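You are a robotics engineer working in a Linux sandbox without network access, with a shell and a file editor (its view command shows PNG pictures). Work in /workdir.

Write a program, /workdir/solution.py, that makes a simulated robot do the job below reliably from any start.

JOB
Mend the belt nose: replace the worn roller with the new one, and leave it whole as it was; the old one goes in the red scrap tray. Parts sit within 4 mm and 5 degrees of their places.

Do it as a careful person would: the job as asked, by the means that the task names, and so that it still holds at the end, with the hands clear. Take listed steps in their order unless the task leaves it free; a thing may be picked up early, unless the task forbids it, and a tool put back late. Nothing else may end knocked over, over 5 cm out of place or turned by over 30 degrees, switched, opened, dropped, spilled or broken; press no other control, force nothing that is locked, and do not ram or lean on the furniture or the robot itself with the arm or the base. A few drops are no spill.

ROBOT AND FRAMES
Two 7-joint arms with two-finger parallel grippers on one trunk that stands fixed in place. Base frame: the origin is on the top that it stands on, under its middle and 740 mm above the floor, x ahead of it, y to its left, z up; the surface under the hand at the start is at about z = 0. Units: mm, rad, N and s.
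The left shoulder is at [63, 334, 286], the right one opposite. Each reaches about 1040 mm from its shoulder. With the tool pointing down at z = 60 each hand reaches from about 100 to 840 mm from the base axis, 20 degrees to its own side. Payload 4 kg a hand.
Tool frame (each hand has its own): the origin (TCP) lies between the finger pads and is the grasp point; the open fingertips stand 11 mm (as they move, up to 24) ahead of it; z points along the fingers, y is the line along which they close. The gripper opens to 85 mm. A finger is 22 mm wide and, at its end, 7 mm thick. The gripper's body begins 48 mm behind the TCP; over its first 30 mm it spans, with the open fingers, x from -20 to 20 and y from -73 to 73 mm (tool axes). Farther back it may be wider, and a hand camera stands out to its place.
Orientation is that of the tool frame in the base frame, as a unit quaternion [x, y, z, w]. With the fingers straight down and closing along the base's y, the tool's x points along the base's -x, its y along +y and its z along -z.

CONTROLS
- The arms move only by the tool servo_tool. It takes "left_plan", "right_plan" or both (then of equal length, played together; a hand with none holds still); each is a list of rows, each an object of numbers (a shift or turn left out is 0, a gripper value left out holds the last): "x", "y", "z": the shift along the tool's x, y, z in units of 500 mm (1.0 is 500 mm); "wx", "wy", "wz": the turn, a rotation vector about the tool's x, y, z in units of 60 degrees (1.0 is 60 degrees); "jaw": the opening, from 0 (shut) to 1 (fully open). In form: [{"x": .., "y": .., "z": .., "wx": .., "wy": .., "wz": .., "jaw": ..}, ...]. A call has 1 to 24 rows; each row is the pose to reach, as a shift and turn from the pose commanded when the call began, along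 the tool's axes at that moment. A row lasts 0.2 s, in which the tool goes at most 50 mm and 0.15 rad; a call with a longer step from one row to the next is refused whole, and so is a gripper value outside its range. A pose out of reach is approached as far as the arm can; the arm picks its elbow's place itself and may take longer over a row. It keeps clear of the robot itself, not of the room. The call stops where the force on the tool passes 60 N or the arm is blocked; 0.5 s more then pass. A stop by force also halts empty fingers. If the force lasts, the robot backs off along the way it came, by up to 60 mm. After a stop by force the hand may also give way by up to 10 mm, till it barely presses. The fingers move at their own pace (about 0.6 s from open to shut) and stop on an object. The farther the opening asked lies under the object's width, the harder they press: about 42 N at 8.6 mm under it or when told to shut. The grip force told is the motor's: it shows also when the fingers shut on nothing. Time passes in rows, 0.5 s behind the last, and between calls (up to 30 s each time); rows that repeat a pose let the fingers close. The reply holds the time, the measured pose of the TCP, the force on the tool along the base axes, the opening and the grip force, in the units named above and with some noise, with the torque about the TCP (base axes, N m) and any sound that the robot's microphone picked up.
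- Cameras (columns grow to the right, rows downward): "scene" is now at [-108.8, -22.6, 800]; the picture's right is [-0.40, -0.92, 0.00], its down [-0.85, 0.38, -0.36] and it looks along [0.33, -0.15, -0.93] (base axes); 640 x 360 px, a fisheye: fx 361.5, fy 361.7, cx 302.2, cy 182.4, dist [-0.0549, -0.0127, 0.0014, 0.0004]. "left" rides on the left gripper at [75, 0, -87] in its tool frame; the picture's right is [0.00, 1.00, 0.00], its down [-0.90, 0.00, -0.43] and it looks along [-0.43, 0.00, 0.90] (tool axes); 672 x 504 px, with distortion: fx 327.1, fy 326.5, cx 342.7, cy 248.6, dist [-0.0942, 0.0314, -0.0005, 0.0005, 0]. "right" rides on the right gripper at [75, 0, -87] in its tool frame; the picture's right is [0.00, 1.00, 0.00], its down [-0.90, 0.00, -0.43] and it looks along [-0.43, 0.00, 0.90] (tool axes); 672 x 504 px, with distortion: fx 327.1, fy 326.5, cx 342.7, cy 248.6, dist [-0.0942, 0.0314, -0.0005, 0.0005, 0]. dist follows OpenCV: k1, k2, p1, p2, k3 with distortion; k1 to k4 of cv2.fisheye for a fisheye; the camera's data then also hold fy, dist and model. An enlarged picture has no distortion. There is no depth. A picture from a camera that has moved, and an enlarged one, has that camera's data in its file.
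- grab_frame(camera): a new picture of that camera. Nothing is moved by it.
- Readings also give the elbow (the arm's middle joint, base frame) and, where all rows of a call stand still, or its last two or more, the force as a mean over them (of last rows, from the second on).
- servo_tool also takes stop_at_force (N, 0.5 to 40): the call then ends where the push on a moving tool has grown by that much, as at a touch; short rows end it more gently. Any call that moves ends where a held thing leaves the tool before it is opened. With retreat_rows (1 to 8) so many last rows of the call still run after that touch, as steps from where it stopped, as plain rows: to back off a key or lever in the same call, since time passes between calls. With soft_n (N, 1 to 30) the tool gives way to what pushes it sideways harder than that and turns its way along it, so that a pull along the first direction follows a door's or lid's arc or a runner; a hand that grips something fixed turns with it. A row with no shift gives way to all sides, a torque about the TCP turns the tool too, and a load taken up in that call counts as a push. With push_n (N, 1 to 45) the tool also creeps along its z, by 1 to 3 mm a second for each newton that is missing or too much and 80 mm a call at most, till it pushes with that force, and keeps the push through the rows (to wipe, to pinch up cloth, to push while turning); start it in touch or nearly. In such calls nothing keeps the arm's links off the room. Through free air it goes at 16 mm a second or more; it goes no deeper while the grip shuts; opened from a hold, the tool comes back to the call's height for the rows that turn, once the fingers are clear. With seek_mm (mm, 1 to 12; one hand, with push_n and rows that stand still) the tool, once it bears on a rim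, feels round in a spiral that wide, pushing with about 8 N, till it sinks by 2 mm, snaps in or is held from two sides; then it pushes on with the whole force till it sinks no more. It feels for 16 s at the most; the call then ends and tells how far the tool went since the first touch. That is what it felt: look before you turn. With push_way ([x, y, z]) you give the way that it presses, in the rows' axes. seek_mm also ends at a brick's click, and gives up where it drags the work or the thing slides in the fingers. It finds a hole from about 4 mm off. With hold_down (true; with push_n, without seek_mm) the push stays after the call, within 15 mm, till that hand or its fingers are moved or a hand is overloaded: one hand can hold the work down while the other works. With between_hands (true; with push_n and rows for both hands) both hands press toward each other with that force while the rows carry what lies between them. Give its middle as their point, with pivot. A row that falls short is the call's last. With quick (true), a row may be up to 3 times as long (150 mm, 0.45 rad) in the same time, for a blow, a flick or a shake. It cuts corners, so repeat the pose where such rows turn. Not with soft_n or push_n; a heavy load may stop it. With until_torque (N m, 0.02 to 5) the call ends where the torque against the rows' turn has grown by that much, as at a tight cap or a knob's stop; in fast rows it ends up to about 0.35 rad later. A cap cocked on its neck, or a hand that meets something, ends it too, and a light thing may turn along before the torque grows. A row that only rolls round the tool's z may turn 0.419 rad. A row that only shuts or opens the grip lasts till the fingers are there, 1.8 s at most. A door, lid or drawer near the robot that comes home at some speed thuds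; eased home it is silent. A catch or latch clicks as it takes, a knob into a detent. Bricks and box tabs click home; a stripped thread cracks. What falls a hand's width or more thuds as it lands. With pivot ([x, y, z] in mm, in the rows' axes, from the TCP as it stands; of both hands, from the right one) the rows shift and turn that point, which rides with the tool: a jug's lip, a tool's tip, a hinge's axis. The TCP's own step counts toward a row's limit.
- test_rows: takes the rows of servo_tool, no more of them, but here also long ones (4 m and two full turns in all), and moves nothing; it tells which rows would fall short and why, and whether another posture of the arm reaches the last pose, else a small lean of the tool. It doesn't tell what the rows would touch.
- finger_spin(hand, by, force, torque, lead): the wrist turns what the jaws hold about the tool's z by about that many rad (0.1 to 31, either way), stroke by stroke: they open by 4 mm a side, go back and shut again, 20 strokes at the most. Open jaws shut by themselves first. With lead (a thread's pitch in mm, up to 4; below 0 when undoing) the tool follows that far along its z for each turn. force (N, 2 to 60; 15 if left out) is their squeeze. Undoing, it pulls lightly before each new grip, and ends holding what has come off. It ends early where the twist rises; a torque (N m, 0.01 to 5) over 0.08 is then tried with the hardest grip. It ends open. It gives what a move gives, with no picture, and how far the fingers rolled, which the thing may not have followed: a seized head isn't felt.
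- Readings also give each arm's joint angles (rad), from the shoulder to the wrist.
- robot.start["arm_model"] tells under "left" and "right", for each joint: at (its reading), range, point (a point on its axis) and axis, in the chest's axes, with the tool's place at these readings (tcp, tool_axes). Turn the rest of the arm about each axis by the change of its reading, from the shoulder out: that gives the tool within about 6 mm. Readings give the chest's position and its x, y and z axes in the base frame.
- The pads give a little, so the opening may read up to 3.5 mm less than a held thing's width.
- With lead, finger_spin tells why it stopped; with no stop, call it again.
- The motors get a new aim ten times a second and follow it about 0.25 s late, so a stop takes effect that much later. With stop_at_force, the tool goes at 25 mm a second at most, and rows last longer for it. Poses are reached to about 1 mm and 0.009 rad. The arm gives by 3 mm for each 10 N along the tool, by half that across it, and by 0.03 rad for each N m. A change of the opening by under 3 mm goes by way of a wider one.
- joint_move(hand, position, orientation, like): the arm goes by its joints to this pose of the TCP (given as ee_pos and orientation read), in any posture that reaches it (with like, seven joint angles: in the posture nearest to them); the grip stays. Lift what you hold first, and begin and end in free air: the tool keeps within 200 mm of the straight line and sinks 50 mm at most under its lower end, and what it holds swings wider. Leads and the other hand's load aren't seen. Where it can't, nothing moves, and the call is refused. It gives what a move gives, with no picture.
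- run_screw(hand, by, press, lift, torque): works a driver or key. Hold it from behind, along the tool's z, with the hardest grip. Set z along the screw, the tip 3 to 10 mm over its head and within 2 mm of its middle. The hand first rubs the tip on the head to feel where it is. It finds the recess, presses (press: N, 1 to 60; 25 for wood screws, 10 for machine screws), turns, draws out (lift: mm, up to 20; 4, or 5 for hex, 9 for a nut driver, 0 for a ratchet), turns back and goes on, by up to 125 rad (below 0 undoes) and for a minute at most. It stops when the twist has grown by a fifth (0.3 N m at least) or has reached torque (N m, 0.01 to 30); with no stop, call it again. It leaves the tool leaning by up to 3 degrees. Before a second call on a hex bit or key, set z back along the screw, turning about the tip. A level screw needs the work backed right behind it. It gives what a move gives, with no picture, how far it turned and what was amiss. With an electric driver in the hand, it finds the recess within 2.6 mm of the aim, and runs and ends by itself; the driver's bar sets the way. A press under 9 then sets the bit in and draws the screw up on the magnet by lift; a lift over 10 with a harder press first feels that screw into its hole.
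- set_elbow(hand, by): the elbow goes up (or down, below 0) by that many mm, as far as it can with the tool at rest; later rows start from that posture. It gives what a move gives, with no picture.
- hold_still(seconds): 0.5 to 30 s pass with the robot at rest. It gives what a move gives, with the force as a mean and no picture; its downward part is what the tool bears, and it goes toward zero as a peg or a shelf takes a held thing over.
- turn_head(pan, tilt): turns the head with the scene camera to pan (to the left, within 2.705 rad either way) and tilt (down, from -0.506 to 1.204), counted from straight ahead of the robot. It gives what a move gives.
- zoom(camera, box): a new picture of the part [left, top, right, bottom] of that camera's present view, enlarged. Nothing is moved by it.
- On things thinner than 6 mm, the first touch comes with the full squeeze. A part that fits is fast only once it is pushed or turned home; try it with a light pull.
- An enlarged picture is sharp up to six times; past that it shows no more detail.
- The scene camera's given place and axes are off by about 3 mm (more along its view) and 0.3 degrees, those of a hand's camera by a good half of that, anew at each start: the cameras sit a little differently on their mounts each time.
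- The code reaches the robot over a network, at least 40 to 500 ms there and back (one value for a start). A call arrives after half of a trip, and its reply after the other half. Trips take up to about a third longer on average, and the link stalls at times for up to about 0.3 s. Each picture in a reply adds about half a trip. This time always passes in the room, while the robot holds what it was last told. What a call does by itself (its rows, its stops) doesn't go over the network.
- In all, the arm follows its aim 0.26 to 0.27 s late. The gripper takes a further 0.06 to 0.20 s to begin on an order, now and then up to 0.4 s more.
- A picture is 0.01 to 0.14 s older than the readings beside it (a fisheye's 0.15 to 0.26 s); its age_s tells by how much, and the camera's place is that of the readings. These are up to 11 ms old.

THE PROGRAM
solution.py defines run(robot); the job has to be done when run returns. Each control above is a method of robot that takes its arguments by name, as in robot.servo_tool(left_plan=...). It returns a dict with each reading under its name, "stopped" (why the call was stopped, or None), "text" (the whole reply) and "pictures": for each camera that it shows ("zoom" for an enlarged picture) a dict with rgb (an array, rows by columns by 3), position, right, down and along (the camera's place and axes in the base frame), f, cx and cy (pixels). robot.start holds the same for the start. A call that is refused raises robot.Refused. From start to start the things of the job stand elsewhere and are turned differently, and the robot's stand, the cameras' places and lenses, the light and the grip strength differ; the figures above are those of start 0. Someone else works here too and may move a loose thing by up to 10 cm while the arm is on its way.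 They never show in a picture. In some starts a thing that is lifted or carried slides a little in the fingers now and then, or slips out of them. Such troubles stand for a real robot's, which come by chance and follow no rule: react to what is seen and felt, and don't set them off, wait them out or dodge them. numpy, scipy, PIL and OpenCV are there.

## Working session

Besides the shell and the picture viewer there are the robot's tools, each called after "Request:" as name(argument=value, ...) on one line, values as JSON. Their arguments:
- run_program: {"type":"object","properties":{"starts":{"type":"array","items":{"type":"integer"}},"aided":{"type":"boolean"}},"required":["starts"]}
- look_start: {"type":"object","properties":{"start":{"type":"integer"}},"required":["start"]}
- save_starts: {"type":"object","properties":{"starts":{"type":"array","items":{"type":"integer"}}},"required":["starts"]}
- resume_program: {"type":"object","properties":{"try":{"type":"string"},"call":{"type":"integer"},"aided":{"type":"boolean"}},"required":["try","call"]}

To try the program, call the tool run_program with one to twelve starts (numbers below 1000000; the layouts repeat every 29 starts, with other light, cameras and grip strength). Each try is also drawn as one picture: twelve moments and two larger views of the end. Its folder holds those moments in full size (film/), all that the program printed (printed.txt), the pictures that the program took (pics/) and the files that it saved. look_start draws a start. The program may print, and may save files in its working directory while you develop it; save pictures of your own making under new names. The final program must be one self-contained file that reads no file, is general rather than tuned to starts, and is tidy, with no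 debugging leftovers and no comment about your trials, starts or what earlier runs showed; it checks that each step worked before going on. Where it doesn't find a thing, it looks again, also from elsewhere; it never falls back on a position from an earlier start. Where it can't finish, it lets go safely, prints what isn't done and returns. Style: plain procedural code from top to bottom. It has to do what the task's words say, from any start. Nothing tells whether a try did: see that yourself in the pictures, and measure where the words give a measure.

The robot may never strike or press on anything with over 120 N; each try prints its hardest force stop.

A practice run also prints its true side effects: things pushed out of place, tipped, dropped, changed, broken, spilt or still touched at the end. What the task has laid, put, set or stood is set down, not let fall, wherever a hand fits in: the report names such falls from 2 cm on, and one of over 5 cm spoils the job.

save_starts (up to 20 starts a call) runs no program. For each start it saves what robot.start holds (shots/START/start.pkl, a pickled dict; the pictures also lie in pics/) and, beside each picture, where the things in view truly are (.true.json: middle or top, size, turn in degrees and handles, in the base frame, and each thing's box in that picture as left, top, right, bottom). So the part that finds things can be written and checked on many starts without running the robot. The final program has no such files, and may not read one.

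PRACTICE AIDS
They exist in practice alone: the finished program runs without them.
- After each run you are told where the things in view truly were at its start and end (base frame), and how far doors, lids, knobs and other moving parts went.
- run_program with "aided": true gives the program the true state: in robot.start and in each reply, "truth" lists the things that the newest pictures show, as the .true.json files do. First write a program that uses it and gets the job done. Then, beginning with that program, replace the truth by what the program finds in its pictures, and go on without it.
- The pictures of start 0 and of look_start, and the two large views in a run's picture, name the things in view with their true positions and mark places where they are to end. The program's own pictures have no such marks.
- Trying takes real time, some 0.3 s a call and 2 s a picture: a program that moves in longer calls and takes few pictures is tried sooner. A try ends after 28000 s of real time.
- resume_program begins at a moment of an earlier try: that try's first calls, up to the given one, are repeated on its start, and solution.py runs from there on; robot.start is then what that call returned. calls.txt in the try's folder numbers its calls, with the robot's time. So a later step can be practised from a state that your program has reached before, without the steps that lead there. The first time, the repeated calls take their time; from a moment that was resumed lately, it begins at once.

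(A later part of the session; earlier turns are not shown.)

```bash
cd /workdir && ls -la . dev && cat build.sh && wc -l dev/*.py && cat dev/a_head.py dev/dbg.py dev/b_plan.py
```

```text
.:
total 104
drwxr-xr-x  8 agent agent  4096 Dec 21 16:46 .
drwxr-xr-x 22 root  root   4096 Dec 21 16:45 ..
drwxr-xr-x  2 agent agent  4096 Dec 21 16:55 __pycache__
-rwxr-xr-x  1 agent agent   486 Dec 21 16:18 build.sh
drwxr-xr-x  2 agent agent  4096 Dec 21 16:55 dev
-rwxr-xr-x  1 agent agent   172 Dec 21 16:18 lg.sh
-rw-r--r--  1 agent agent   671 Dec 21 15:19 mont.py
drwxr-xr-x  2 agent agent  4096 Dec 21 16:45 pics
drwxr-xr-x 34 agent agent  4096 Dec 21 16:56 runs
drwxr-xr-x 17 agent agent  4096 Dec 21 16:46 shots
-rwxr-xr-x  1 agent agent   276 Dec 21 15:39 show.sh
-rw-r--r--  1 agent agent 54202 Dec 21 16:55 solution.py
drwxr-xr-x  3 agent agent  4096 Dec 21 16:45 start0

dev:
total 136
drwxr-xr-x 2 agent agent  4096 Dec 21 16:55 .
drwxr-xr-x 8 agent agent  4096 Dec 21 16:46 ..
-rw-r--r-- 1 agent agent  3012 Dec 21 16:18 a_head.py
-rw-r--r-- 1 agent agent  9939 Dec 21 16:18 b_plan.py
-rw-r--r-- 1 agent agent  2463 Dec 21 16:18 c_move.py
-rw-r--r-- 1 agent agent 18229 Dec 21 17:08 d_see.py
-rw-r--r-- 1 agent agent  3548 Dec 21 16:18 dbg.py
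-rw-r--r-- 1 agent agent   612 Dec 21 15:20 e1.py
-rw-r--r-- 1 agent agent  1258 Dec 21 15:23 e2.py
-rw-r--r-- 1 agent agent  2572 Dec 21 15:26 e3.py
-rw-r--r-- 1 agent agent   562 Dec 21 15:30 e4.py
-rw-r--r-- 1 agent agent  4494 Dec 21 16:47 e_grip.py
-rw-r--r-- 1 agent agent   384 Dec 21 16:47 ed.py
-rw-r--r-- 1 agent agent 12983 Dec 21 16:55 f_job.py
-rw-r--r-- 1 agent agent  1615 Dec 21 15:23 kin.py
-rw-r--r-- 1 agent agent  3203 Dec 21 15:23 lib0.py
-rw-r--r-- 1 agent agent  2353 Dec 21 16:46 off.py
-rw-r--r-- 1 agent agent  1134 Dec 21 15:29 pic.py
-rw-r--r-- 1 agent agent   925 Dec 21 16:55 refit.py
-rw-r--r-- 1 agent agent   602 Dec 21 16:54 show.py
-rw-r--r-- 1 agent agent  5009 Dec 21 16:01 t_job.py
-rw-r--r-- 1 agent agent  2189 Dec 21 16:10 tfit.py
-rw-r--r-- 1 agent agent  1488 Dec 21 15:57 tsurvey.py
#!/bin/bash
# ./build.sh          -> debug build;  ./build.sh final -> without the debug lines;  ./build.sh FILE -> debug build plus FILE
cd /workdir
if [ "$1" = final ]; then
  cat dev/a_head.py dev/b_plan.py dev/c_move.py dev/d_see.py dev/e_grip.py dev/f_job.py | grep -vE '^\s*(dbg|log|keep|track)\(' > solution.py
else
  cat dev/a_head.py dev/dbg.py dev/b_plan.py dev/c_move.py dev/d_see.py dev/e_grip.py dev/f_job.py ${1:+dev/$1} > solution.py
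fi
python3 -m py_compile solution.py
   92 dev/a_head.py
  198 dev/b_plan.py
   77 dev/c_move.py
  354 dev/d_see.py
   51 dev/dbg.py
   18 dev/e1.py
   30 dev/e2.py
   63 dev/e3.py
   12 dev/e4.py
   81 dev/e_grip.py
    5 dev/ed.py
  327 dev/f_job.py
   28 dev/kin.py
   61 dev/lib0.py
   36 dev/off.py
   21 dev/pic.py
   11 dev/refit.py
   13 dev/show.py
  100 dev/t_job.py
   32 dev/tfit.py
   17 dev/tsurvey.py
 1627 total
"""Mend the belt nose: clips off, worn roller into the scrap tray, new roller in, clips on.

The arm that stands next to the nose does all the work, leaning its hand where the
work lies too close to its shoulder. Poses are 4x4 matrices in the base frame, in mm.
"""
from contextlib import suppress
from itertools import chain, product
from types import SimpleNamespace

import cv2
import numpy as np
from scipy.ndimage import gaussian_filter1d, maximum_filter1d
from scipy.optimize import differential_evolution, least_squares
from scipy.spatial import ConvexHull
from scipy.spatial.transform import Rotation

# Parts. A roller's frame has x along its axis; a clip's frame lies in the middle of its
# mouth, with x along its long side; the nose's frame lies on the table, x along the roller.
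RADIUS, BODY, TIP, BEARING = 18.0, 118.0, 134.0, 13.0
AXLE_Z, CRADLE_Z = 40.0, 30.0
POST_X, CLIP_Z = 132.25, 54.0
CAP, TAB = (24.5, 10.5, 0.0, 14.0), (15.0, 7.0, 14.0, 34.0)   # half x, half y, foot, top
NOSE, CRADLE = (158.0, 46.0), (109.0, 35.0)                   # the plates' half sizes
TRAY, TRAY_FLOOR, TRAY_RIM = (165.0, 50.0), 4.0, 30.0
LEAFLET = (210.0, 96.0, 265.0)                                # half width, half depth, ridge

UP = np.array([0.0, 0.0, 1.0])
FINGERS_DOWN = np.diag([1.0, -1.0, -1.0, 1.0])
HALF_TURN = np.diag([-1.0, -1.0, 1.0, 1.0])
ROLLERS = WORN, NEW = "worn roller", "new roller"
CLIPS = "far clip", "near clip"
CLIP_OPENING, ROLLER_OPENING = 36.0, 54.0

job = SimpleNamespace()   # the robot, its newest readings and what is known of the things


class GiveUp(Exception):
    """The job can't be taken any further."""


class Lost(Exception):
    """The part has left the fingers."""


# ---------------------------------------------------------------- poses

def shift(x=0.0, y=0.0, z=0.0):
    pose = np.eye(4)
    pose[:3, 3] = x, y, z
    return pose


def turn(x=0.0, y=0.0, z=0.0):
    pose = np.eye(4)
    pose[:3, :3] = Rotation.from_rotvec([x, y, z]).as_matrix()
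    return pose


def placed(x, y, z, yaw):
    return shift(x, y, z) @ turn(z=yaw)


def yaw_of(pose):
    return np.arctan2(pose[1, 0], pose[0, 0])


def wrap(angle, period=2 * np.pi):
    return (angle + period / 2) % period - period / 2


def apply(pose, points):
    return np.asarray(points, float) @ pose[:3, :3].T + pose[:3, 3]


def gap(a, b):
    """Distance and angle between two poses."""
    return (np.linalg.norm(a[:3, 3] - b[:3, 3]),
            Rotation.from_matrix(a[:3, :3].T @ b[:3, :3]).magnitude())


POSTS = {name: placed(x, 0, CLIP_Z, np.pi / 2) for name, x in zip(CLIPS, (POST_X, -POST_X))}


def straight(a, b, step=40.0, swing=0.12):
    """Poses from a (left out) to b on a straight line."""
    distance, angle = gap(a, b)
    count = max(1, int(np.ceil(max(distance / step, angle / swing))))
    spin = Rotation.from_matrix(a[:3, :3].T @ b[:3, :3]).as_rotvec()
    return [shift(*(b[:3, 3] - a[:3, 3]) * k) @ a @ turn(*spin * k)
            for k in np.arange(1, count + 1) / count]


import pickle
np.set_printoptions(precision=1, suppress=True, linewidth=170)
DBG = SimpleNamespace(n=0, last={}, truth=[])
def six(e): return np.append(e[:3, 3], np.degrees(Rotation.from_matrix(e[:3, :3]).as_rotvec()))
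def dbg(*a):
    with open('log.txt', 'a') as f: print("  #", *a, file=f)
def changes():
    out = []
    for t in DBG.last.pop('fresh', []):
        if 'centre' not in t: continue
        c = np.array(t['centre']); loc = apply(np.linalg.inv(tool()), c) if job.hand else c
        if job.held and np.linalg.norm(loc) < 60 and t['name'][-4:] == job.held[-4:]:
            if np.linalg.norm(loc - DBG.last.get('loc', 0)) > 1.6 or abs(t['tilt'] - DBG.last.get('tilt', 0)) > 3:
                out.append(f"[{t['name'][:4]} in hand {loc} tilt {t['tilt']}]"); DBG.last['loc'], DBG.last['tilt'] = loc, t['tilt']
        elif not any(n == t['name'] and np.linalg.norm(c - p) < 2.5 for n, p in DBG.last.get('seen', [])):
            out.append(f"[{t['name'][:4]} {c} {t['yaw']} {t['tilt']}]"); DBG.last.setdefault('seen', []).append((t['name'], c))
    return ' '.join(out)
def log(goal, options):
    r, h = job.reading, job.hand
    d, a = gap(tool(), goal)
    stop = r['stopped'] or ''
    if 'changed by as much' in stop: stop = 'TOUCH'
    with open('log.txt', 'a') as f:
        print(f"t={r['time']}", np.array(r[h + '_ee_pos']), f"e={d:.1f}/{a:.3f}", 'F', np.array(r[h + '_force']), 'w', r[h + '_gripper_width'], r[h + '_grip_force'],
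          options or '', [l for l in r['text'].split('\n') if l.startswith('heard')] or '', stop, changes(), file=f)
def true_pose(truth, name, near):
    ts = [t for t in truth if t['name'] == {'tray': 'scrap tray'}.get(name, 'keeper clip' if 'clip' in name else name)]
    if not ts: return None
    t = min(ts, key=lambda t: np.linalg.norm(near[:3, 3] - t['centre'])); c = t['centre']
    yaw = yaw_of(near) + wrap(np.radians(t['yaw'] + (0 if 'roller' in name else 90)) - yaw_of(near), np.pi)
    return placed(*c[:2], c[2] - (17 if 'clip' in name else 15 if name == 'tray' else 0), yaw)
def keep(tag, views, **more):
    DBG.n += 1
    small = lambda v: dict(camera=v.camera, lens={**v.lens, 'rgb': cv2.imencode('.jpg', v.lens['rgb'][..., ::-1], [1, 98, cv2.IMWRITE_JPEG_SAMPLING_FACTOR, 0x111111])[1]}, robot=v.robot, cast=job.cast[v.camera])
    pickle.dump(dict(tag=tag, views=[small(v) for v in views if v], truth=DBG.truth, tool=tool() if job.hand else None, time=job.reading['time'], held=job.held,
                     places=job.places, mounts=dict(job.mounts), **more), open(f'look{DBG.n:02d}_{tag.replace(" ", "_")}.pkl', 'wb'))
    if 'pose' in more:
        T = true_pose(DBG.truth, more['name'], more['pose'])
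        e = '' if T is None else f"ERR {six(np.linalg.inv(T) @ more['pose'])[[0, 1, 2, 5]]}"
        dbg(DBG.n, tag, 'held' if job.held == more['name'] else '', ''.join(v.camera[0] for v in views), 'd', six(np.linalg.inv(more['guess']) @ more['pose']), 'sup', (more['support'][:3] * 100).astype(int), 'fill', round(more['fill'], 2), e, changes())
def track(reply):
    DBG.last['fresh'] = reply.get('truth', [])
    for t in reply.get('truth', []):
        if 'centre' not in t: continue
        same = [o for o in DBG.truth if o['name'] == t['name']]
        if len(same) >= (2 if t['name'] == 'keeper clip' else 1):
            DBG.truth.remove(min(same, key=lambda o: np.linalg.norm(np.array(o['centre']) - t['centre'])))
        elif same and np.linalg.norm(np.array(same[0]['centre']) - t['centre']) < 5: DBG.truth.remove(same[0])
        DBG.truth.append(t)


# ---------------------------------------------------------------- reach and clearance

def read_build():
    """The arms' shoulders and link lengths, and where the hand cameras ride."""
    start = job.robot.start
    chest, axes = np.array(start["chest position"]), np.array(start["chest axes"])
    job.shoulders, job.roll_signs = {}, {}
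    for hand, model in start["arm_model"].items():
        joints = chest + np.array([*model["point"], model["tcp"]]) @ axes
        job.shoulders[hand] = np.append(joints[0, :2], joints[1, 2])
        job.links = np.linalg.norm(np.diff(joints[1::2], axis=0), axis=1)
        job.roll_signs[hand] = np.sign(np.dot(model["axis"][6], model["tool_axes"][2]))


def choose_arm():
    """Take the arm whose shoulder is nearest to the nose; the other one stays as it is."""
    nose = job.places["nose"][:3, 3]
    job.hand, idle = sorted(job.shoulders, key=lambda hand: np.linalg.norm(job.shoulders[hand] - nose))
    job.shoulder, job.home = job.shoulders[job.hand], tool()
    job.idle_joints = np.array([job.shoulders[idle] * [1, 1, 0], job.shoulders[idle], job.reading[idle + "_elbow"],
                                apply(tool(idle), [0, 0, -job.links[2]]), tool(idle)[:3, 3]])


def posture(poses):
    """Wrist, elbow, wrist distance and the three wrist angles, with the elbow on top."""
    upper, fore, hand = job.links
    wrist = poses[:, :3, 3] - hand * poses[:, :3, 2]
    line = wrist - job.shoulder
    span = np.linalg.norm(line, axis=1)
    out = line * [1, 1, 0] / np.linalg.norm(line[:, :2], axis=1)[:, None]
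    rise = np.arcsin(line[:, 2] / span) + np.arccos(
        np.clip((upper ** 2 + span ** 2 - fore ** 2) / (2 * upper * span), -1, 1))
    elbow = job.shoulder + upper * (np.cos(rise)[:, None] * out + np.sin(rise)[:, None] * UP)
    along = (wrist - elbow) / np.linalg.norm(wrist - elbow, axis=1)[:, None]
    across = np.cross(out, UP)
    seen = np.stack([np.cross(across, along), across, along], axis=1) @ poses[:, :3, :3]
    angles = (np.arctan2(-seen[:, 1, 2], -seen[:, 0, 2]), np.arccos(np.clip(seen[:, 2, 2], -1, 1)),
              np.arctan2(-seen[:, 2, 1], seen[:, 2, 0]))
    return wrist, elbow, span, angles


def fingertip(opening):
    """How far the fingertips stand ahead of the TCP."""
    return 24.2 - 57 + np.sqrt(57 ** 2 - (opening / 2 - 5) ** 2)


def hand_balls(opening):
    """The hand as balls (x, y, z, radius) in the tool frame."""
    pad, tip = opening / 2, fingertip(opening)
    pairs = [(8, pad + 4, tip - 3, 3.5), (-8, pad + 4, tip - 3, 3.5), (0, pad + 7, tip - 22, 11),
             (0, pad + 19, tip - 50, 15), (0, 50, -68, 22), (88, 14, -88, 10), (62, 14, -100, 12),
             (90, 12, -108, 14), (62, 28, -158, 26)]
    middle = [(0, 0, -72, 24), (0, 0, -115, 42), (0, 0, -170, 46), (0, 0, -235, 46),
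              (0, 0, -305, 52), (-52, 0, -105, 28)]
    return np.array(pairs + [(x, -y, z, r) for x, y, z, r in pairs] + middle, float)


def carried(pose, balls):
    return np.column_stack([apply(pose, balls[:, :3]), balls[:, 3]])


def moving_balls(jaw=0.0):
    """The hand and what it holds, with some room for sliding, as balls in the tool frame."""
    balls = hand_balls(max(jaw, opening()))
    if not job.held:
        return balls
    part = ([(x, 0, 0, RADIUS + 8) for x in np.linspace(10 - TIP, TIP - 10, 11)] if job.held in ROLLERS
            else [(x, 0, 10, 16) for x in (-15, 0, 15)])
    return np.vstack([balls, carried(np.linalg.inv(job.grip), np.array(part))])


def robot_balls():
    """Both arms and hands, as they stand now, as balls in the base frame."""
    balls = []
    for hand, shoulder in job.shoulders.items():
        joints = np.array([shoulder * [1, 1, 0], shoulder, job.reading[hand + "_elbow"],
                           apply(tool(hand), [0, 0, -job.links[2]])])
        balls += [[*point, 48] for a, b in zip(joints, joints[1:]) for point in np.linspace(a, b, 12)]
        balls += list(carried(tool(hand), hand_balls(job.reading[hand + "_gripper_width"])))
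    return np.array(balls)


def rod(a, b, radius):
    """A solid is a box (pose, half sizes) rounded off by a radius."""
    a, b = np.asarray(a, float), np.asarray(b, float)
    spin = Rotation.align_vectors([b - a], [UP])[0].as_rotvec()
    return shift(*(a + b) / 2) @ turn(*spin), (0, 0, np.linalg.norm(b - a) / 2), radius


def bulk(name):
    """A thing as solids in its own frame, grown by the room it should be given."""
    if name in ROLLERS:
        return [(shift(), (TIP - 14, 0, 0), RADIUS)]
    if name in CLIPS:
        return [(shift(z=TAB[3] / 2), (*CAP[:2], TAB[3] / 2), 4)]
    if name == "nose":
        return [(shift(), (*NOSE, 6), 0)] + [(shift(x, 0, 31), (8, 21, 31), 3) for x in (-POST_X, POST_X)]
    if name == "cradle":
        return [(shift(), (*CRADLE, 6), 0)] + [(shift(x), (7, 22, 23), 2) for x in (-75, 75)]
    if name == "tray":
        return ([(shift(), (*TRAY, TRAY_FLOOR), 0)]
                + [(shift(0, side * (TRAY[1] - 2)), (TRAY[0], 2, TRAY_RIM), 2) for side in (-1, 1)]
                + [(shift(side * (TRAY[0] - 2)), (2, TRAY[1], TRAY_RIM), 2) for side in (-1, 1)])
    width, depth, height = LEAFLET
    return [(shift(0, side * depth / 2, height / 2) @ turn(x=side * np.arctan2(depth, height)),
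             (width, 0, np.hypot(depth, height) / 2), 18) for side in (-1, 1)]


def solids(without=None):
    """What the arm must keep clear of: the trunk, the other arm and the things on the table."""
    trunk = [rod((0, 0, 0), (0, 0, 35), 56), (shift(-18, 0, 95), (92, 30, 13), 8),
             rod((-8, 0, 100), (-160, 0, 750), 32)]
    return (trunk + [rod(a, b, 75) for a, b in zip(job.idle_joints, job.idle_joints[1:])]
            + [(pose @ local, half, radius) for name, pose in job.places.items() if name not in (without, job.held)
               for local, half, radius in bulk(name)])


def distance_to(solid, points):
    pose, half, radius = solid
    outside = np.abs((points - pose[:3, 3]) @ pose[:3, :3]) - half
    return (np.linalg.norm(np.maximum(outside, 0), axis=-1)
            + np.minimum(outside.max(axis=-1), 0) - radius)


def strain(poses, balls, without=None):
    """For each pose: 0 if it is easy and clear, about 1 if tight, large if it can't be taken."""
    def over(value, scale):
        return (np.maximum(value, 0) / scale) ** 2

    poses = np.asarray(poses)
    wrist, elbow, span, (swivel, bend, roll) = posture(poses)
    cost = (over(264 - span, 9) + over(span - 700, 12) + over(0.32 - bend, 0.15) + over(bend - 1.8, 0.1)
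            + over(np.abs(swivel) - 1.0, 0.5) + over(np.abs(roll) - 2.4, 0.2))
    points = np.einsum("nij,mj->nmi", poses[:, :3, :3], balls[:, :3]) + poses[:, None, :3, 3]
    radii = balls[:, 3]
    cost += over(2 - (points[..., 2] - radii).min(axis=1), 1)
    column = rod(job.shoulder * [1, 1, 0], job.shoulder + 20 * UP, 54)
    cost += over(3 - (distance_to(column, points) - radii).min(axis=1), 4)
    forearm = np.stack([wrist + (elbow - wrist) * k for k in (0.25, 0.5, 0.75, 1.0)], axis=1)
    points, radii = np.concatenate([points, forearm], axis=1), np.append(radii, [50] * 4)
    for solid in solids(without):
        cost += over(3 - (distance_to(solid, points) - radii).min(axis=1), 2)
    return cost


def to_polar(pose, roll):
    """A pose as bearing, distance and height from the arm's foot, lean and wrist roll."""
    x, y = pose[:2, 3] - job.shoulder[:2]
    bearing = np.arctan2(y, x)
    local = turn(z=-bearing) @ pose
    axis = np.cross(-UP, local[:3, 2])
    lean = axis / max(np.linalg.norm(axis), 1e-9) * np.arccos(np.clip(-local[2, 2], -1, 1))
    twist = yaw_of(FINGERS_DOWN @ turn(*-lean) @ local)
    return np.array([bearing, np.hypot(x, y), pose[2, 3], lean[0], lean[1], roll + wrap(twist - roll)])


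def from_polar(bearing, distance, height, lean_x, lean_y, twist):
    return (placed(*job.shoulder[:2], 0, bearing) @ shift(distance, 0, height)
            @ turn(lean_x, lean_y) @ FINGERS_DOWN @ turn(z=twist))


def swing_round(a, b, bulge, step, swing):
    """Poses from a to b (both polar) round the arm's foot, never through the wrist's stop."""
    change = np.abs(b - a)
    length = np.linalg.norm([change[0] * (max(a[1], b[1]) + abs(bulge)), change[1] + 3 * abs(bulge), change[2]])
    angle = np.linalg.norm([b[0] - a[0] - b[5] + a[5], change[3], change[4]])
    count = max(1, int(np.ceil(max(length / step, angle / swing))))
    return [from_polar(*a + (b - a) * k + [0, bulge * np.sin(np.pi * k), 0, 0, 0, 0])
            for k in np.arange(1, count + 1) / count]


def route(goal, balls):
    """The lowest clear way from the present pose to a goal (up, round and down): its cost and poses."""
    here = tool()
    step, swing = (22.0, 0.08) if job.held else (35.0, 0.11)
    roll = job.roll_signs[job.hand] * job.reading[job.hand + "_joint angles"][6]
    goal_roll = posture(goal[None])[3][2][0]
    low = min(here[2, 3], goal[2, 3])
    asides = [(0, 0), (35, 0), (-35, 0), (0, 35), (0, -35)]
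    best = None
    for rise, aside, bulge in product((0, 25, 50, 80, 120, 180, 260), asides, (0, -50, 50)):
        effort = rise / 100 + (0.2 if any(aside) else 0) + (0.2 if bulge else 0)
        if best and effort >= best[0]:
            continue
        leave = shift(*aside, max(0, low + rise - here[2, 3])) @ here
        arrive = shift(z=max(0, low + rise - goal[2, 3])) @ goal
        way = (straight(here, leave, step, swing)
               + swing_round(to_polar(leave, roll), to_polar(arrive, goal_roll), bulge, step, swing)
               + straight(arrive, goal, step, swing))
        dense = [p for a, b in zip([here] + way, way) for p in straight(a, b, 15, 0.1)]
        costs = strain([here] + dense, balls)
        cost = effort + max(0, costs.max() - max(costs[0], costs[-1])) + min(costs.mean(), 10)
        if best is None or cost < best[0]:
            best = cost, way
    dbg("route", round(best[0], 2), len(best[1]))
    return best
```

```bash
cd /workdir && cat dev/c_move.py dev/d_see.py
```

```text
# ---------------------------------------------------------------- moving

def note(reply):
    job.reading = {**job.reading, **reply}
    track(reply)
    job.sounds += [line for line in reply["text"].splitlines() if line.startswith("heard")]
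    return reply


def heard(sound):
    return any(sound in line for line in job.sounds)


def tool(hand=None):
    hand = hand or job.hand
    pose = shift(*job.reading[hand + "_ee_pos"])
    pose[:3, :3] = Rotation.from_quat(job.reading[hand + "_orientation"]).as_matrix()
    return pose


def opening():
    return job.reading[job.hand + "_gripper_width"]


def holding(name):
    return abs(opening() - 2 * (RADIUS if name in ROLLERS else TAB[1])) < 4


def play(way, jaw=None, **options):
    """Run through the poses and come to rest. True if the robot stopped early."""
    origin, way, stopped = tool(), list(way) + [way[-1]] * 2, False
    while way and not stopped:
        poses, way, rows = way[:24], way[24:], []
        for pose in poses:
            local = np.linalg.inv(origin) @ pose
            spin = Rotation.from_matrix(local[:3, :3]).as_rotvec()
            values = np.append(local[:3, 3] / 500, spin / np.radians(60)).tolist()
            rows.append(dict(zip(("x", "y", "z", "wx", "wy", "wz"), values)))
            if jaw is not None:
                rows[-1]["jaw"] = jaw / 85
        stopped = bool(note(job.robot.servo_tool(**{job.hand + "_plan": rows}, **options))["stopped"])
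        origin = poses[-1]
        log(origin, options)
    if stopped:
        note(job.robot.hold_still(seconds=0.5))
    if job.held and not holding(job.held):
        raise Lost
    return stopped


def move(goal, step=20.0, **options):
    return play(straight(tool(), goal, step, step / 200), **options)


def feel_to(goal, force, step=4.0):
    """Creep to a pose. True if something was touched on the way."""
    return move(goal, step, stop_at_force=force)


def set_jaw(width):
    note(job.robot.servo_tool(**{job.hand + "_plan": [{"jaw": width / 85}]}))
    log(tool(), {"jaw": width})


def travel(goal, jaw=None):
    """Go to a pose by a clear way, setting the fingers' opening on the way."""
    for _ in range(3):
        cost, way = route(goal, moving_balls(jaw or 0))
        if cost > 50:
            break
        if play(way, jaw):
            move(shift(z=40) @ tool())
        elif gap(tool(), goal)[0] < 10:
            return
    raise GiveUp("there is no clear way for the hand")


# ---------------------------------------------------------------- pictures

def ramp(values, low, high):
    return np.clip((values - low) / (high - low), 0, 1)


def develop(camera, picture):
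    """A picture with its camera's pose, freed of its colour cast and split into layers."""
    rgb = picture["rgb"].astype(np.float32) + 1
    if "dist" in picture:
        lit = rgb[(rgb.min(axis=2) > 30) & (rgb.max(axis=2) < 250)]
        tints = lit / lit.mean(axis=1, keepdims=True)
        job.cast[camera] = np.median(tints[np.ptp(tints, axis=1) < 0.25], axis=0)
    red, green, blue = cv2.split(rgb / job.cast[camera])
    light = (red + green + blue) / 3 + 10
    hue, vivid = (green - blue) / np.maximum(red - blue, 1), (red - blue) / (red + 20)
    table = np.median(light[(light < np.percentile(light, 85) / 2 + 20) & (np.abs(vivid) < 0.2)])
    layers = {"light": light / 100,
              "bare": ramp(light / table, 1.75, 1.35) * ramp(np.abs(vivid), 0.3, 0.2),
              "white": ramp(light / table, 1.5, 1.9) * ramp(np.abs(vivid), 0.2, 0.12),
              "warm": (red - green) / 50,
              "yellow": (np.minimum(green, red) - blue) / 15,
              "red": ramp(vivid, 0.3, 0.5) * ramp(hue, 0.2, 0.12),
              "orange": ramp(vivid, 0.15, 0.35) * ramp(hue, 0.12, 0.2) * ramp(hue, 0.62, 0.5),
              "tan": ramp(vivid, 0.08, 0.16) * ramp(hue, 0.5, 0.6) * ramp(light / table, 0.7, 1.0)}
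    pose = shift(*picture["position"])
    pose[:3, :3] = np.column_stack([picture[axis] for axis in ("right", "down", "along")])
    return SimpleNamespace(camera=camera, pose=pose, lens=picture, layers=layers, table=table, robot=robot_balls())


def eye(view):
    """The camera's pose, set right by what is known of how it sits on its mount."""
    return view.pose @ job.mounts[view.camera]


def pixels(view, points):
    """Where points, given in the camera's frame, fall in its picture."""
    lens = view.lens
    flat = points[..., :2] / np.maximum(points[..., 2:], 1)
    radius = np.linalg.norm(flat, axis=-1, keepdims=True) + 1e-9
    if lens.get("model") == "fisheye":
        angle = np.arctan(radius)
        flat = flat * angle / radius * np.polyval([*lens["dist"][::-1], 1], angle ** 2)
    elif "dist" in lens:
        k1, k2, p1, p2, k3 = lens["dist"]
        square = np.minimum(radius, 1.5) ** 2
        flat = flat * (np.polyval([k3, k2, k1, 1], square) + 2 * flat @ [[p2], [p1]]) + square * [p2, p1]
    return flat * [lens["f"], lens.get("fy", lens["f"])] + [lens["cx"], lens["cy"]]


def project(view, points):
    return pixels(view, apply(np.linalg.inv(eye(view)), points))


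def look(camera):
    """A new picture of a camera's whole view."""
    job.views[camera] = develop(camera, note(job.robot.grab_frame(camera=camera))["pictures"][camera])
    return job.views[camera]


def close_up(camera, points):
    """An enlarged picture of the place of these points, or None if the camera doesn't face it."""
    view = SimpleNamespace(**vars(job.views[camera]))
    if camera != "scene":
        view.pose = tool(camera) @ job.seats[camera]
    spots, size = project(view, points), np.array(view.layers["light"].shape[::-1])
    half = max(np.ptp(spots, axis=0).max() / 2 * 1.3 + 8, 54)
    middle = (spots.min(axis=0) + spots.max(axis=0)) / 2
    low, high = np.maximum(middle - half, 0), np.minimum(middle + half, size)
    if (high - low < half).any():
        return None
    box = [int(side) for side in (*low, *high)]
    return develop(camera, note(job.robot.zoom(camera=camera, box=box))["pictures"]["zoom"])


def sample(view, layer, places):
    return cv2.remap(view.layers[layer], places.astype(np.float32), None, cv2.INTER_LINEAR,
                     borderMode=cv2.BORDER_REPLICATE)


def blotted(view, names):
    """A copy of a picture in which these things, as far as they are known, are painted over."""
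    layers = {key: layer.copy() for key, layer in view.layers.items()}
    for name in set(names) & set(job.places):
        hull = cv2.convexHull(np.int32(project(view, apply(job.places[name], SHAPES[name].corners)).round()))
        for key, layer in layers.items():
            cv2.fillConvexPoly(layer, hull, {"light": float(view.table) / 100, "bare": 0.5}.get(key, 0))
    return SimpleNamespace(**{**vars(view), "layers": layers})


def scan(view, score, centre, reach, period=np.pi):
    """The pose on the table that scores best, and its score.

    The score is made from patch(layer, z, x0, x1, y0, y1): a layer's mean over a level
    rectangle in the frame of the thing sought.
    """
    def patch(layer, z, x0, x1, y0, y1):
        if (layer, z) not in level:
            level[layer, z] = sample(view, layer, project(view, grid + z * UP))
        if (layer, z) not in turned:
            turned[layer, z] = cv2.warpAffine(level[layer, z], spin, grid.shape[:2], borderMode=cv2.BORDER_REPLICATE)
        means = cv2.blur(turned[layer, z], [2 * int(side / cell / 2) + 1 for side in (x1 - x0, y1 - y0)])
        return np.roll(means, (-round((y0 + y1) / cell / 2), -round((x0 + x1) / cell / 2)), (0, 1))

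    cell = 4.0
    middle = int((reach + 170) / cell)
    steps = cell * np.arange(-middle, middle + 1)
    offsets = np.stack([*np.meshgrid(steps, steps), np.zeros((len(steps),) * 2)], axis=-1)
    grid, beyond = offsets + [*centre, 0], np.linalg.norm(offsets, axis=-1) > reach
    level, best = {}, (None, -np.inf)
    for yaw in np.arange(0, period, np.radians(4)):
        turned, spin = {}, cv2.getRotationMatrix2D((middle, middle), np.degrees(yaw), 1)
        scores = np.where(beyond, -np.inf, score(patch))
        peak = np.unravel_index(np.argmax(scores), scores.shape)
        if scores[peak] > best[1]:
            best = placed(*centre, 0, yaw) @ shift(*offsets[peak]), scores[peak]
    return best


# ---------------------------------------------------------------- what things look like from above

def contrast(pairs):
    """How much lighter the first of each pair is, on the whole and at the least."""
    steps = np.array([(inside - outside) / (inside + outside) for inside, outside in pairs])
    return steps.mean(axis=0) + steps.min(axis=0)


def like_nose(patch):
    clips = [patch("orange", 72, x - 9, x + 9, -18, 18) for x in (-POST_X, POST_X)]
    return clips[0] * clips[1] * patch("tan", AXLE_Z, -90, 90, -12, 12)


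def like_tray(patch):
    (x, y), z = TRAY, TRAY_RIM
    return 2 * patch("red", z, -x, x, -y, y) - patch("red", z, -x - 12, x + 12, -y - 12, y + 12) \
        - patch("bare", z, -x, x, -y, y)


def like_new_roller(patch):
    z = (RADIUS + CRADLE_Z) / 2
    thirds = {x: patch("light", z, x - 39, x + 39, -12, 12) for x in (-78, 0, 78)}
    pairs = [(inside, patch("light", z, x - 39, x + 39, y, y)) for x, inside in thirds.items() for y in (-24, 24)]
    pairs += [(patch("light", z, x - 6, x + 6, -12, 12), patch("light", z, 1.2 * x - 9, 1.2 * x + 9, -15, 15))
              for x in (-108, 108)]
    return contrast(pairs) - patch("tan", z, -BODY, BODY, -12, 12)


def like_worn_roller(patch):
    z = (RADIUS + AXLE_Z) / 2
    return patch("tan", z, -BODY, BODY, -16, 16) - np.maximum(*(patch("tan", z, -BODY, BODY, y, y) for y in (-28, 28)))


def like_clip(patch):
    return 2 * patch("orange", CAP[3], -24, 24, -10, 10) - patch("orange", CAP[3], -36, 36, -24, 24) - 0.4


def like_cradle(patch):
    (x, y), z = CRADLE, 6
    rims = [patch("bare", z, -x, x, s * (y + 6), s * (y + 6)) + patch("bare", z, s * (x + 6), s * (x + 6), -y, y)
            - patch("bare", z, -x, x, s * (y - 6), s * (y - 6)) - patch("bare", z, s * (x - 6), s * (x - 6), -y, y)
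            for s in (-1, 1)]
    return sum(rims) / 4 - patch("bare", z, -x, x, -y, y) / 2


def like_leaflet(patch):
    width, depth, height = LEAFLET
    foot = depth * (1 - 20 / height)
    pairs = [(patch("light", 20, x - 70, x + 70, foot, foot), patch("light", 0, x - 70, x + 70, depth + 4, depth + 20))
             for x in (-140, 0, 140)]
    pairs += [(patch("light", 20, x - 9, x + 9, foot, foot), patch("light", 20, 1.12 * x - 9, 1.12 * x + 9, foot, foot))
              for x in (12 - width, width - 12)]
    printed = patch("orange", 80, -width, width, depth * 0.7 - 30, depth * 0.7 + 30)
    return contrast(pairs) * ramp(printed, 0, 0.01)


# ---------------------------------------------------------------- fitting outlines

def block(x, y, foot, top, rounding=0.0):
    corners = np.array(list(product((rounding - x, x - rounding), (rounding - y, y - rounding),
                                    (foot + rounding, top - rounding))))
    ways = np.array([way for way in product((-1, 0, 1), repeat=3) if any(way)])
    return (corners[:, None] + rounding * ways / np.linalg.norm(ways, axis=1)[:, None]).reshape(-1, 3)


def ring(x, radius):
    angles = np.radians(np.arange(0, 360, 7.5))
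    return np.column_stack([np.full(len(angles), x), radius * np.cos(angles), radius * np.sin(angles)])


def shape_of(parts, edges=None, needed=None, colour=None, core=None, creases=()):
    """A shape is made of convex parts and of loops along which its surface bends sharply.

    Its edges show in one layer of a picture, and they have to bear out its x, y and z by
    the shares needed; the points of its core are filled in another layer.
    """
    return SimpleNamespace(parts=parts, edges=edges, needed=needed, colour=colour, core=core,
                           creases=list(creases), corners=np.vstack(parts),
                           faces=[np.unique(ConvexHull(part).equations.round(4), axis=0) for part in parts])


DRUM = np.vstack([ring(x * (BODY - 1.5), RADIUS - 0.2) for x in np.linspace(-1, 1, 9)]
                 + [ring(x * BODY, RADIUS - 1.5) for x in (-1, 1)])
DRUM_CORE = np.array([(x, y, 0) for x in np.linspace(6 - BODY, BODY - 6, 30) for y in (-9, 9)])
SHAPES = {
    "nose": shape_of([block(*NOSE, 0, 20)]),
    "cradle": shape_of([block(*CRADLE, 0, 6)]),
    "leaflet": shape_of([np.vstack([block(*LEAFLET[:2], 0, 1), block(LEAFLET[0], 1, 0, LEAFLET[2])])]),
    "tray": shape_of([block(*TRAY, TRAY_FLOOR, TRAY_RIM, 4)], "red", (0.2, 0.35, 0), "red",
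                     np.array([(x, y, TRAY_RIM - 8) for x in np.linspace(-150, 150, 20) for y in (-38, 38)])),
    WORN: shape_of([DRUM], "yellow", (0, 0.5, 0), "tan", DRUM_CORE),
    NEW: shape_of([DRUM] + [np.vstack([ring(x * TIP, BEARING), ring(x * (TIP - 8), BEARING)]) for x in (-1, 1)],
                  "light", (0.5, 0.65, 0.5), "white", DRUM_CORE,
                  [ring(x * at, radius) for x in (-1, 1)
                   for at, radius in ((BODY - 0.6, RADIUS - 0.6), (TIP - 8, BEARING), (TIP, BEARING))]),
    **dict.fromkeys(CLIPS, shape_of([block(*CAP), block(*TAB[:2], CAP[3] - 4, TAB[3], 2.6)], "warm", (0.5, 0.6, 0.6),
                                    "orange", np.vstack([block(19, 5, 5, 10), block(10, 2, 18, 28)])))}


def in_sight(view, rays):
    """Which points (in the camera's frame) lie in the picture and not behind the robot."""
    spots, balls = pixels(view, rays), carried(np.linalg.inv(eye(view)), view.robot)
    nearest = np.clip(rays @ balls[:, :3].T / (rays ** 2).sum(axis=1)[:, None], 0, 1)[..., None] * rays[:, None]
    return ((spots > 6).all(axis=1) & (spots < np.array(view.layers["light"].shape[::-1]) - 6).all(axis=1)
            & (np.linalg.norm(nearest - balls[:, :3], axis=-1) > balls[:, 3]).all(axis=1))


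def outline(view, shape, pose):
    """Points on a shape's edges in a picture, with their pixels and outward directions.

    The pose is in the camera's frame. What the shape itself or the robot hides is left out.
    """
    def flat(points):
        seen = apply(pose, points)
        return np.float32(seen[:, :2] / seen[:, 2:] * view.lens["f"])

    loops = [part[apply(pose, part)[:, 2] > 25] for part in shape.parts + shape.creases]
    points, ahead = np.zeros((2, 0, 3))
    for loop in (loop[cv2.convexHull(flat(loop), returnPoints=False)[:, 0]] for loop in loops if len(loop) > 3):
        loop = np.vstack([loop, loop[:1]])
        run = np.append(0, np.cumsum(np.linalg.norm(np.diff(flat(loop), axis=0), axis=1)))
        marks = np.arange(0, run[-1] - 1, min(6, run[-1] / 50))
        points, ahead = (np.vstack([old, np.column_stack([np.interp(marks + lead, run, axis) for axis in loop.T])])
                         for old, lead in ((points, 0), (ahead, 1)))
    rays = apply(pose, points)
    spots = pixels(view, rays)
    outward = (pixels(view, apply(pose, ahead)) - spots) @ [[0, -1], [1, 0]]
    shown = in_sight(view, rays)
    for faces in shape.faces:
        rate = (np.linalg.inv(pose)[:3, 3] - points) @ faces[:, :3].T + 1e-9
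        crossing = -(points @ faces[:, :3].T + faces[:, 3] + 0.4) / rate
        shown &= np.where(rate < 0, crossing, 0).max(axis=1, initial=0) > np.where(rate > 0, crossing, 1).min(axis=1)
    return points[shown], spots[shown], (outward / np.linalg.norm(outward, axis=1)[:, None])[shown]


def edges_across(view, layer, spots, outward, offsets):
    """For each outline point, how well an edge stands out (0 to 1) at each offset in pixels."""
    values = sample(view, layer, spots[:, None] + outward[:, None] * offsets[:, None])
    drop = -gaussian_filter1d(values, 2, axis=1, order=1) * 2
    if layer == "light":
        drop, faint = np.maximum(drop, -drop), 0.02
    else:
        drop, faint = np.maximum(drop, 0), 0.05
    return drop / (faint + maximum_filter1d(drop, 13, axis=1))


def moved(values):
    """A pose from three shifts (mm) and three turns (degrees)."""
    return shift(*values[:3]) @ turn(*np.radians(values[3:]))


def measure(views, shape, guess, spread):
    """The pose that lays a shape's outline best on the edges in the pictures.

    It is sought within three spreads (shifts and turns in the shape's frame) of the guess. With it
    comes, for each of the six, the share of the outline that bears it out.
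    """
    loose = np.diag(spread)[np.flatnonzero(spread)]
    best, offsets = np.zeros(len(loose)), np.arange(-120, 120.1, 0.5)
    for reach in (3.0, 1.0, 0.3):
        edges, slopes = np.zeros((0, len(offsets))), np.zeros((0, 6))
        for view in views:
            pose = np.linalg.inv(eye(view)) @ guess @ moved(best @ loose)
            points, spots, outward = outline(view, shape, pose)
            if len(points):
                edges = np.vstack([edges, edges_across(view, shape.edges, spots, outward, offsets)])
                slopes = np.vstack([slopes, np.column_stack(
                    [((pixels(view, apply(pose @ moved(nudge), points)) - spots) * outward).sum(axis=1) * 100
                     for nudge in np.eye(6) / 100])])
        if len(edges) < 12:
            return guess, np.zeros(6)

        def met(table, steps):
            places = np.clip((slopes @ loose.T @ steps - offsets[0]) * 2, 0, len(offsets) - 1.001)
            whole, rows = places.astype(int), np.arange(len(table))[:, None]
            return table[rows, whole] + (places - whole) * (table[rows, whole + 1] - table[rows, whole])

        def misfit(steps):
            return ((best[:, None] + steps) ** 2).sum(axis=0) - met(table, steps).sum(axis=0)

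        table = edges + gaussian_filter1d(edges, 0.4 * reach * np.linalg.norm(slopes @ loose.T, axis=1).mean(), axis=1)
        step = differential_evolution(misfit, [(-reach, reach)] * len(loose), popsize=25, maxiter=60, tol=1e-3, seed=0,
                                      polish=False, x0=0 * best, vectorized=True, updating="deferred").x
        for axis in np.eye(len(loose)):
            trials = (step * (1 - axis))[:, None] + np.outer(axis, np.append(np.linspace(-reach, reach, 121), step @ axis))
            step = trials[:, np.argmin(misfit(trials))]
        best = best + step
    found = met(maximum_filter1d(edges, 7, axis=1), step[:, None]) > 0.55
    return guess @ moved(best @ loose), (found * np.abs(slopes)).sum(axis=0) / (np.abs(slopes).sum(axis=0) + 5)


def filled(views, shape, pose):
    """The share of a shape's visible core that has its colour."""
    values = []
    for view in views:
        rays = apply(np.linalg.inv(eye(view)) @ pose, shape.core)
        values += list(sample(view, shape.colour, pixels(view, rays)[None])[0, in_sight(view, rays)])
    return np.sum(np.array(values) > 0.2) / (len(values) + 1)


def recognise(views, name, guesses, spread):
    """A thing's exact pose near one of the guesses, or None if the pictures don't show it there."""
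    def best(starts, spread):
        return max((measure(views, shape, start, spread) for start in starts),
                   key=lambda fit: fit[1][:3].sum() + filled(views, shape, fit[0]))

    views, shape = [view for view in views if view], SHAPES[name]
    pose, support = best(guesses, spread)
    if name == NEW and spread[0]:
        # The drum's end and the bearing's two faces are easily taken for one another.
        pose, support = best([pose @ shift(x) for x in (0, -8, 8, -16, 16)], np.multiply(spread, (0.25, 1, 0.6, 1, 0.6, 1)))
    fill = filled(views, shape, pose)
    keep("fit " + name, views, name=name, guess=guesses[0], guesses=guesses, spread=spread, pose=pose, support=support, fill=fill)
    return pose if (support[:3] >= shape.needed).all() and fill > 0.6 else None


def calibrate(sightings):
    """Place the nose, and the cameras on their mounts, so that all sightings of the seated clips agree."""
    def unpack(values):
        return (first @ moved([*values[:2] * 10, 0, 0, 0, values[2] * 3]),
                {"scene": moved(values[3:9] * [3, 3, 5, 0.3, 0.3, 0.3]),
                 job.hand: moved(values[9:] * [1.7, 1.7, 2.8, 0.17, 0.17, 0.17])})

    def misfit(values):
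        nose, mounts = unpack(values)
        return np.concatenate([values] + [
            (pixels(view, apply(np.linalg.inv(view.pose @ mounts[view.camera]) @ nose @ POSTS[name], corners))
             - pixels(view, apply(seen, corners))).ravel() / 3 for view, name, seen in sightings])

    first, corners = job.places["nose"], SHAPES[CLIPS[0]].corners[::9]
    job.places["nose"], mounts = unpack(least_squares(misfit, np.zeros(15), loss="soft_l1").x)
    job.mounts.update(mounts)
    dbg("cal", job.places["nose"][:2, 3], np.degrees(yaw_of(job.places["nose"])).round(2), *[six(m) for m in mounts.values()])
```

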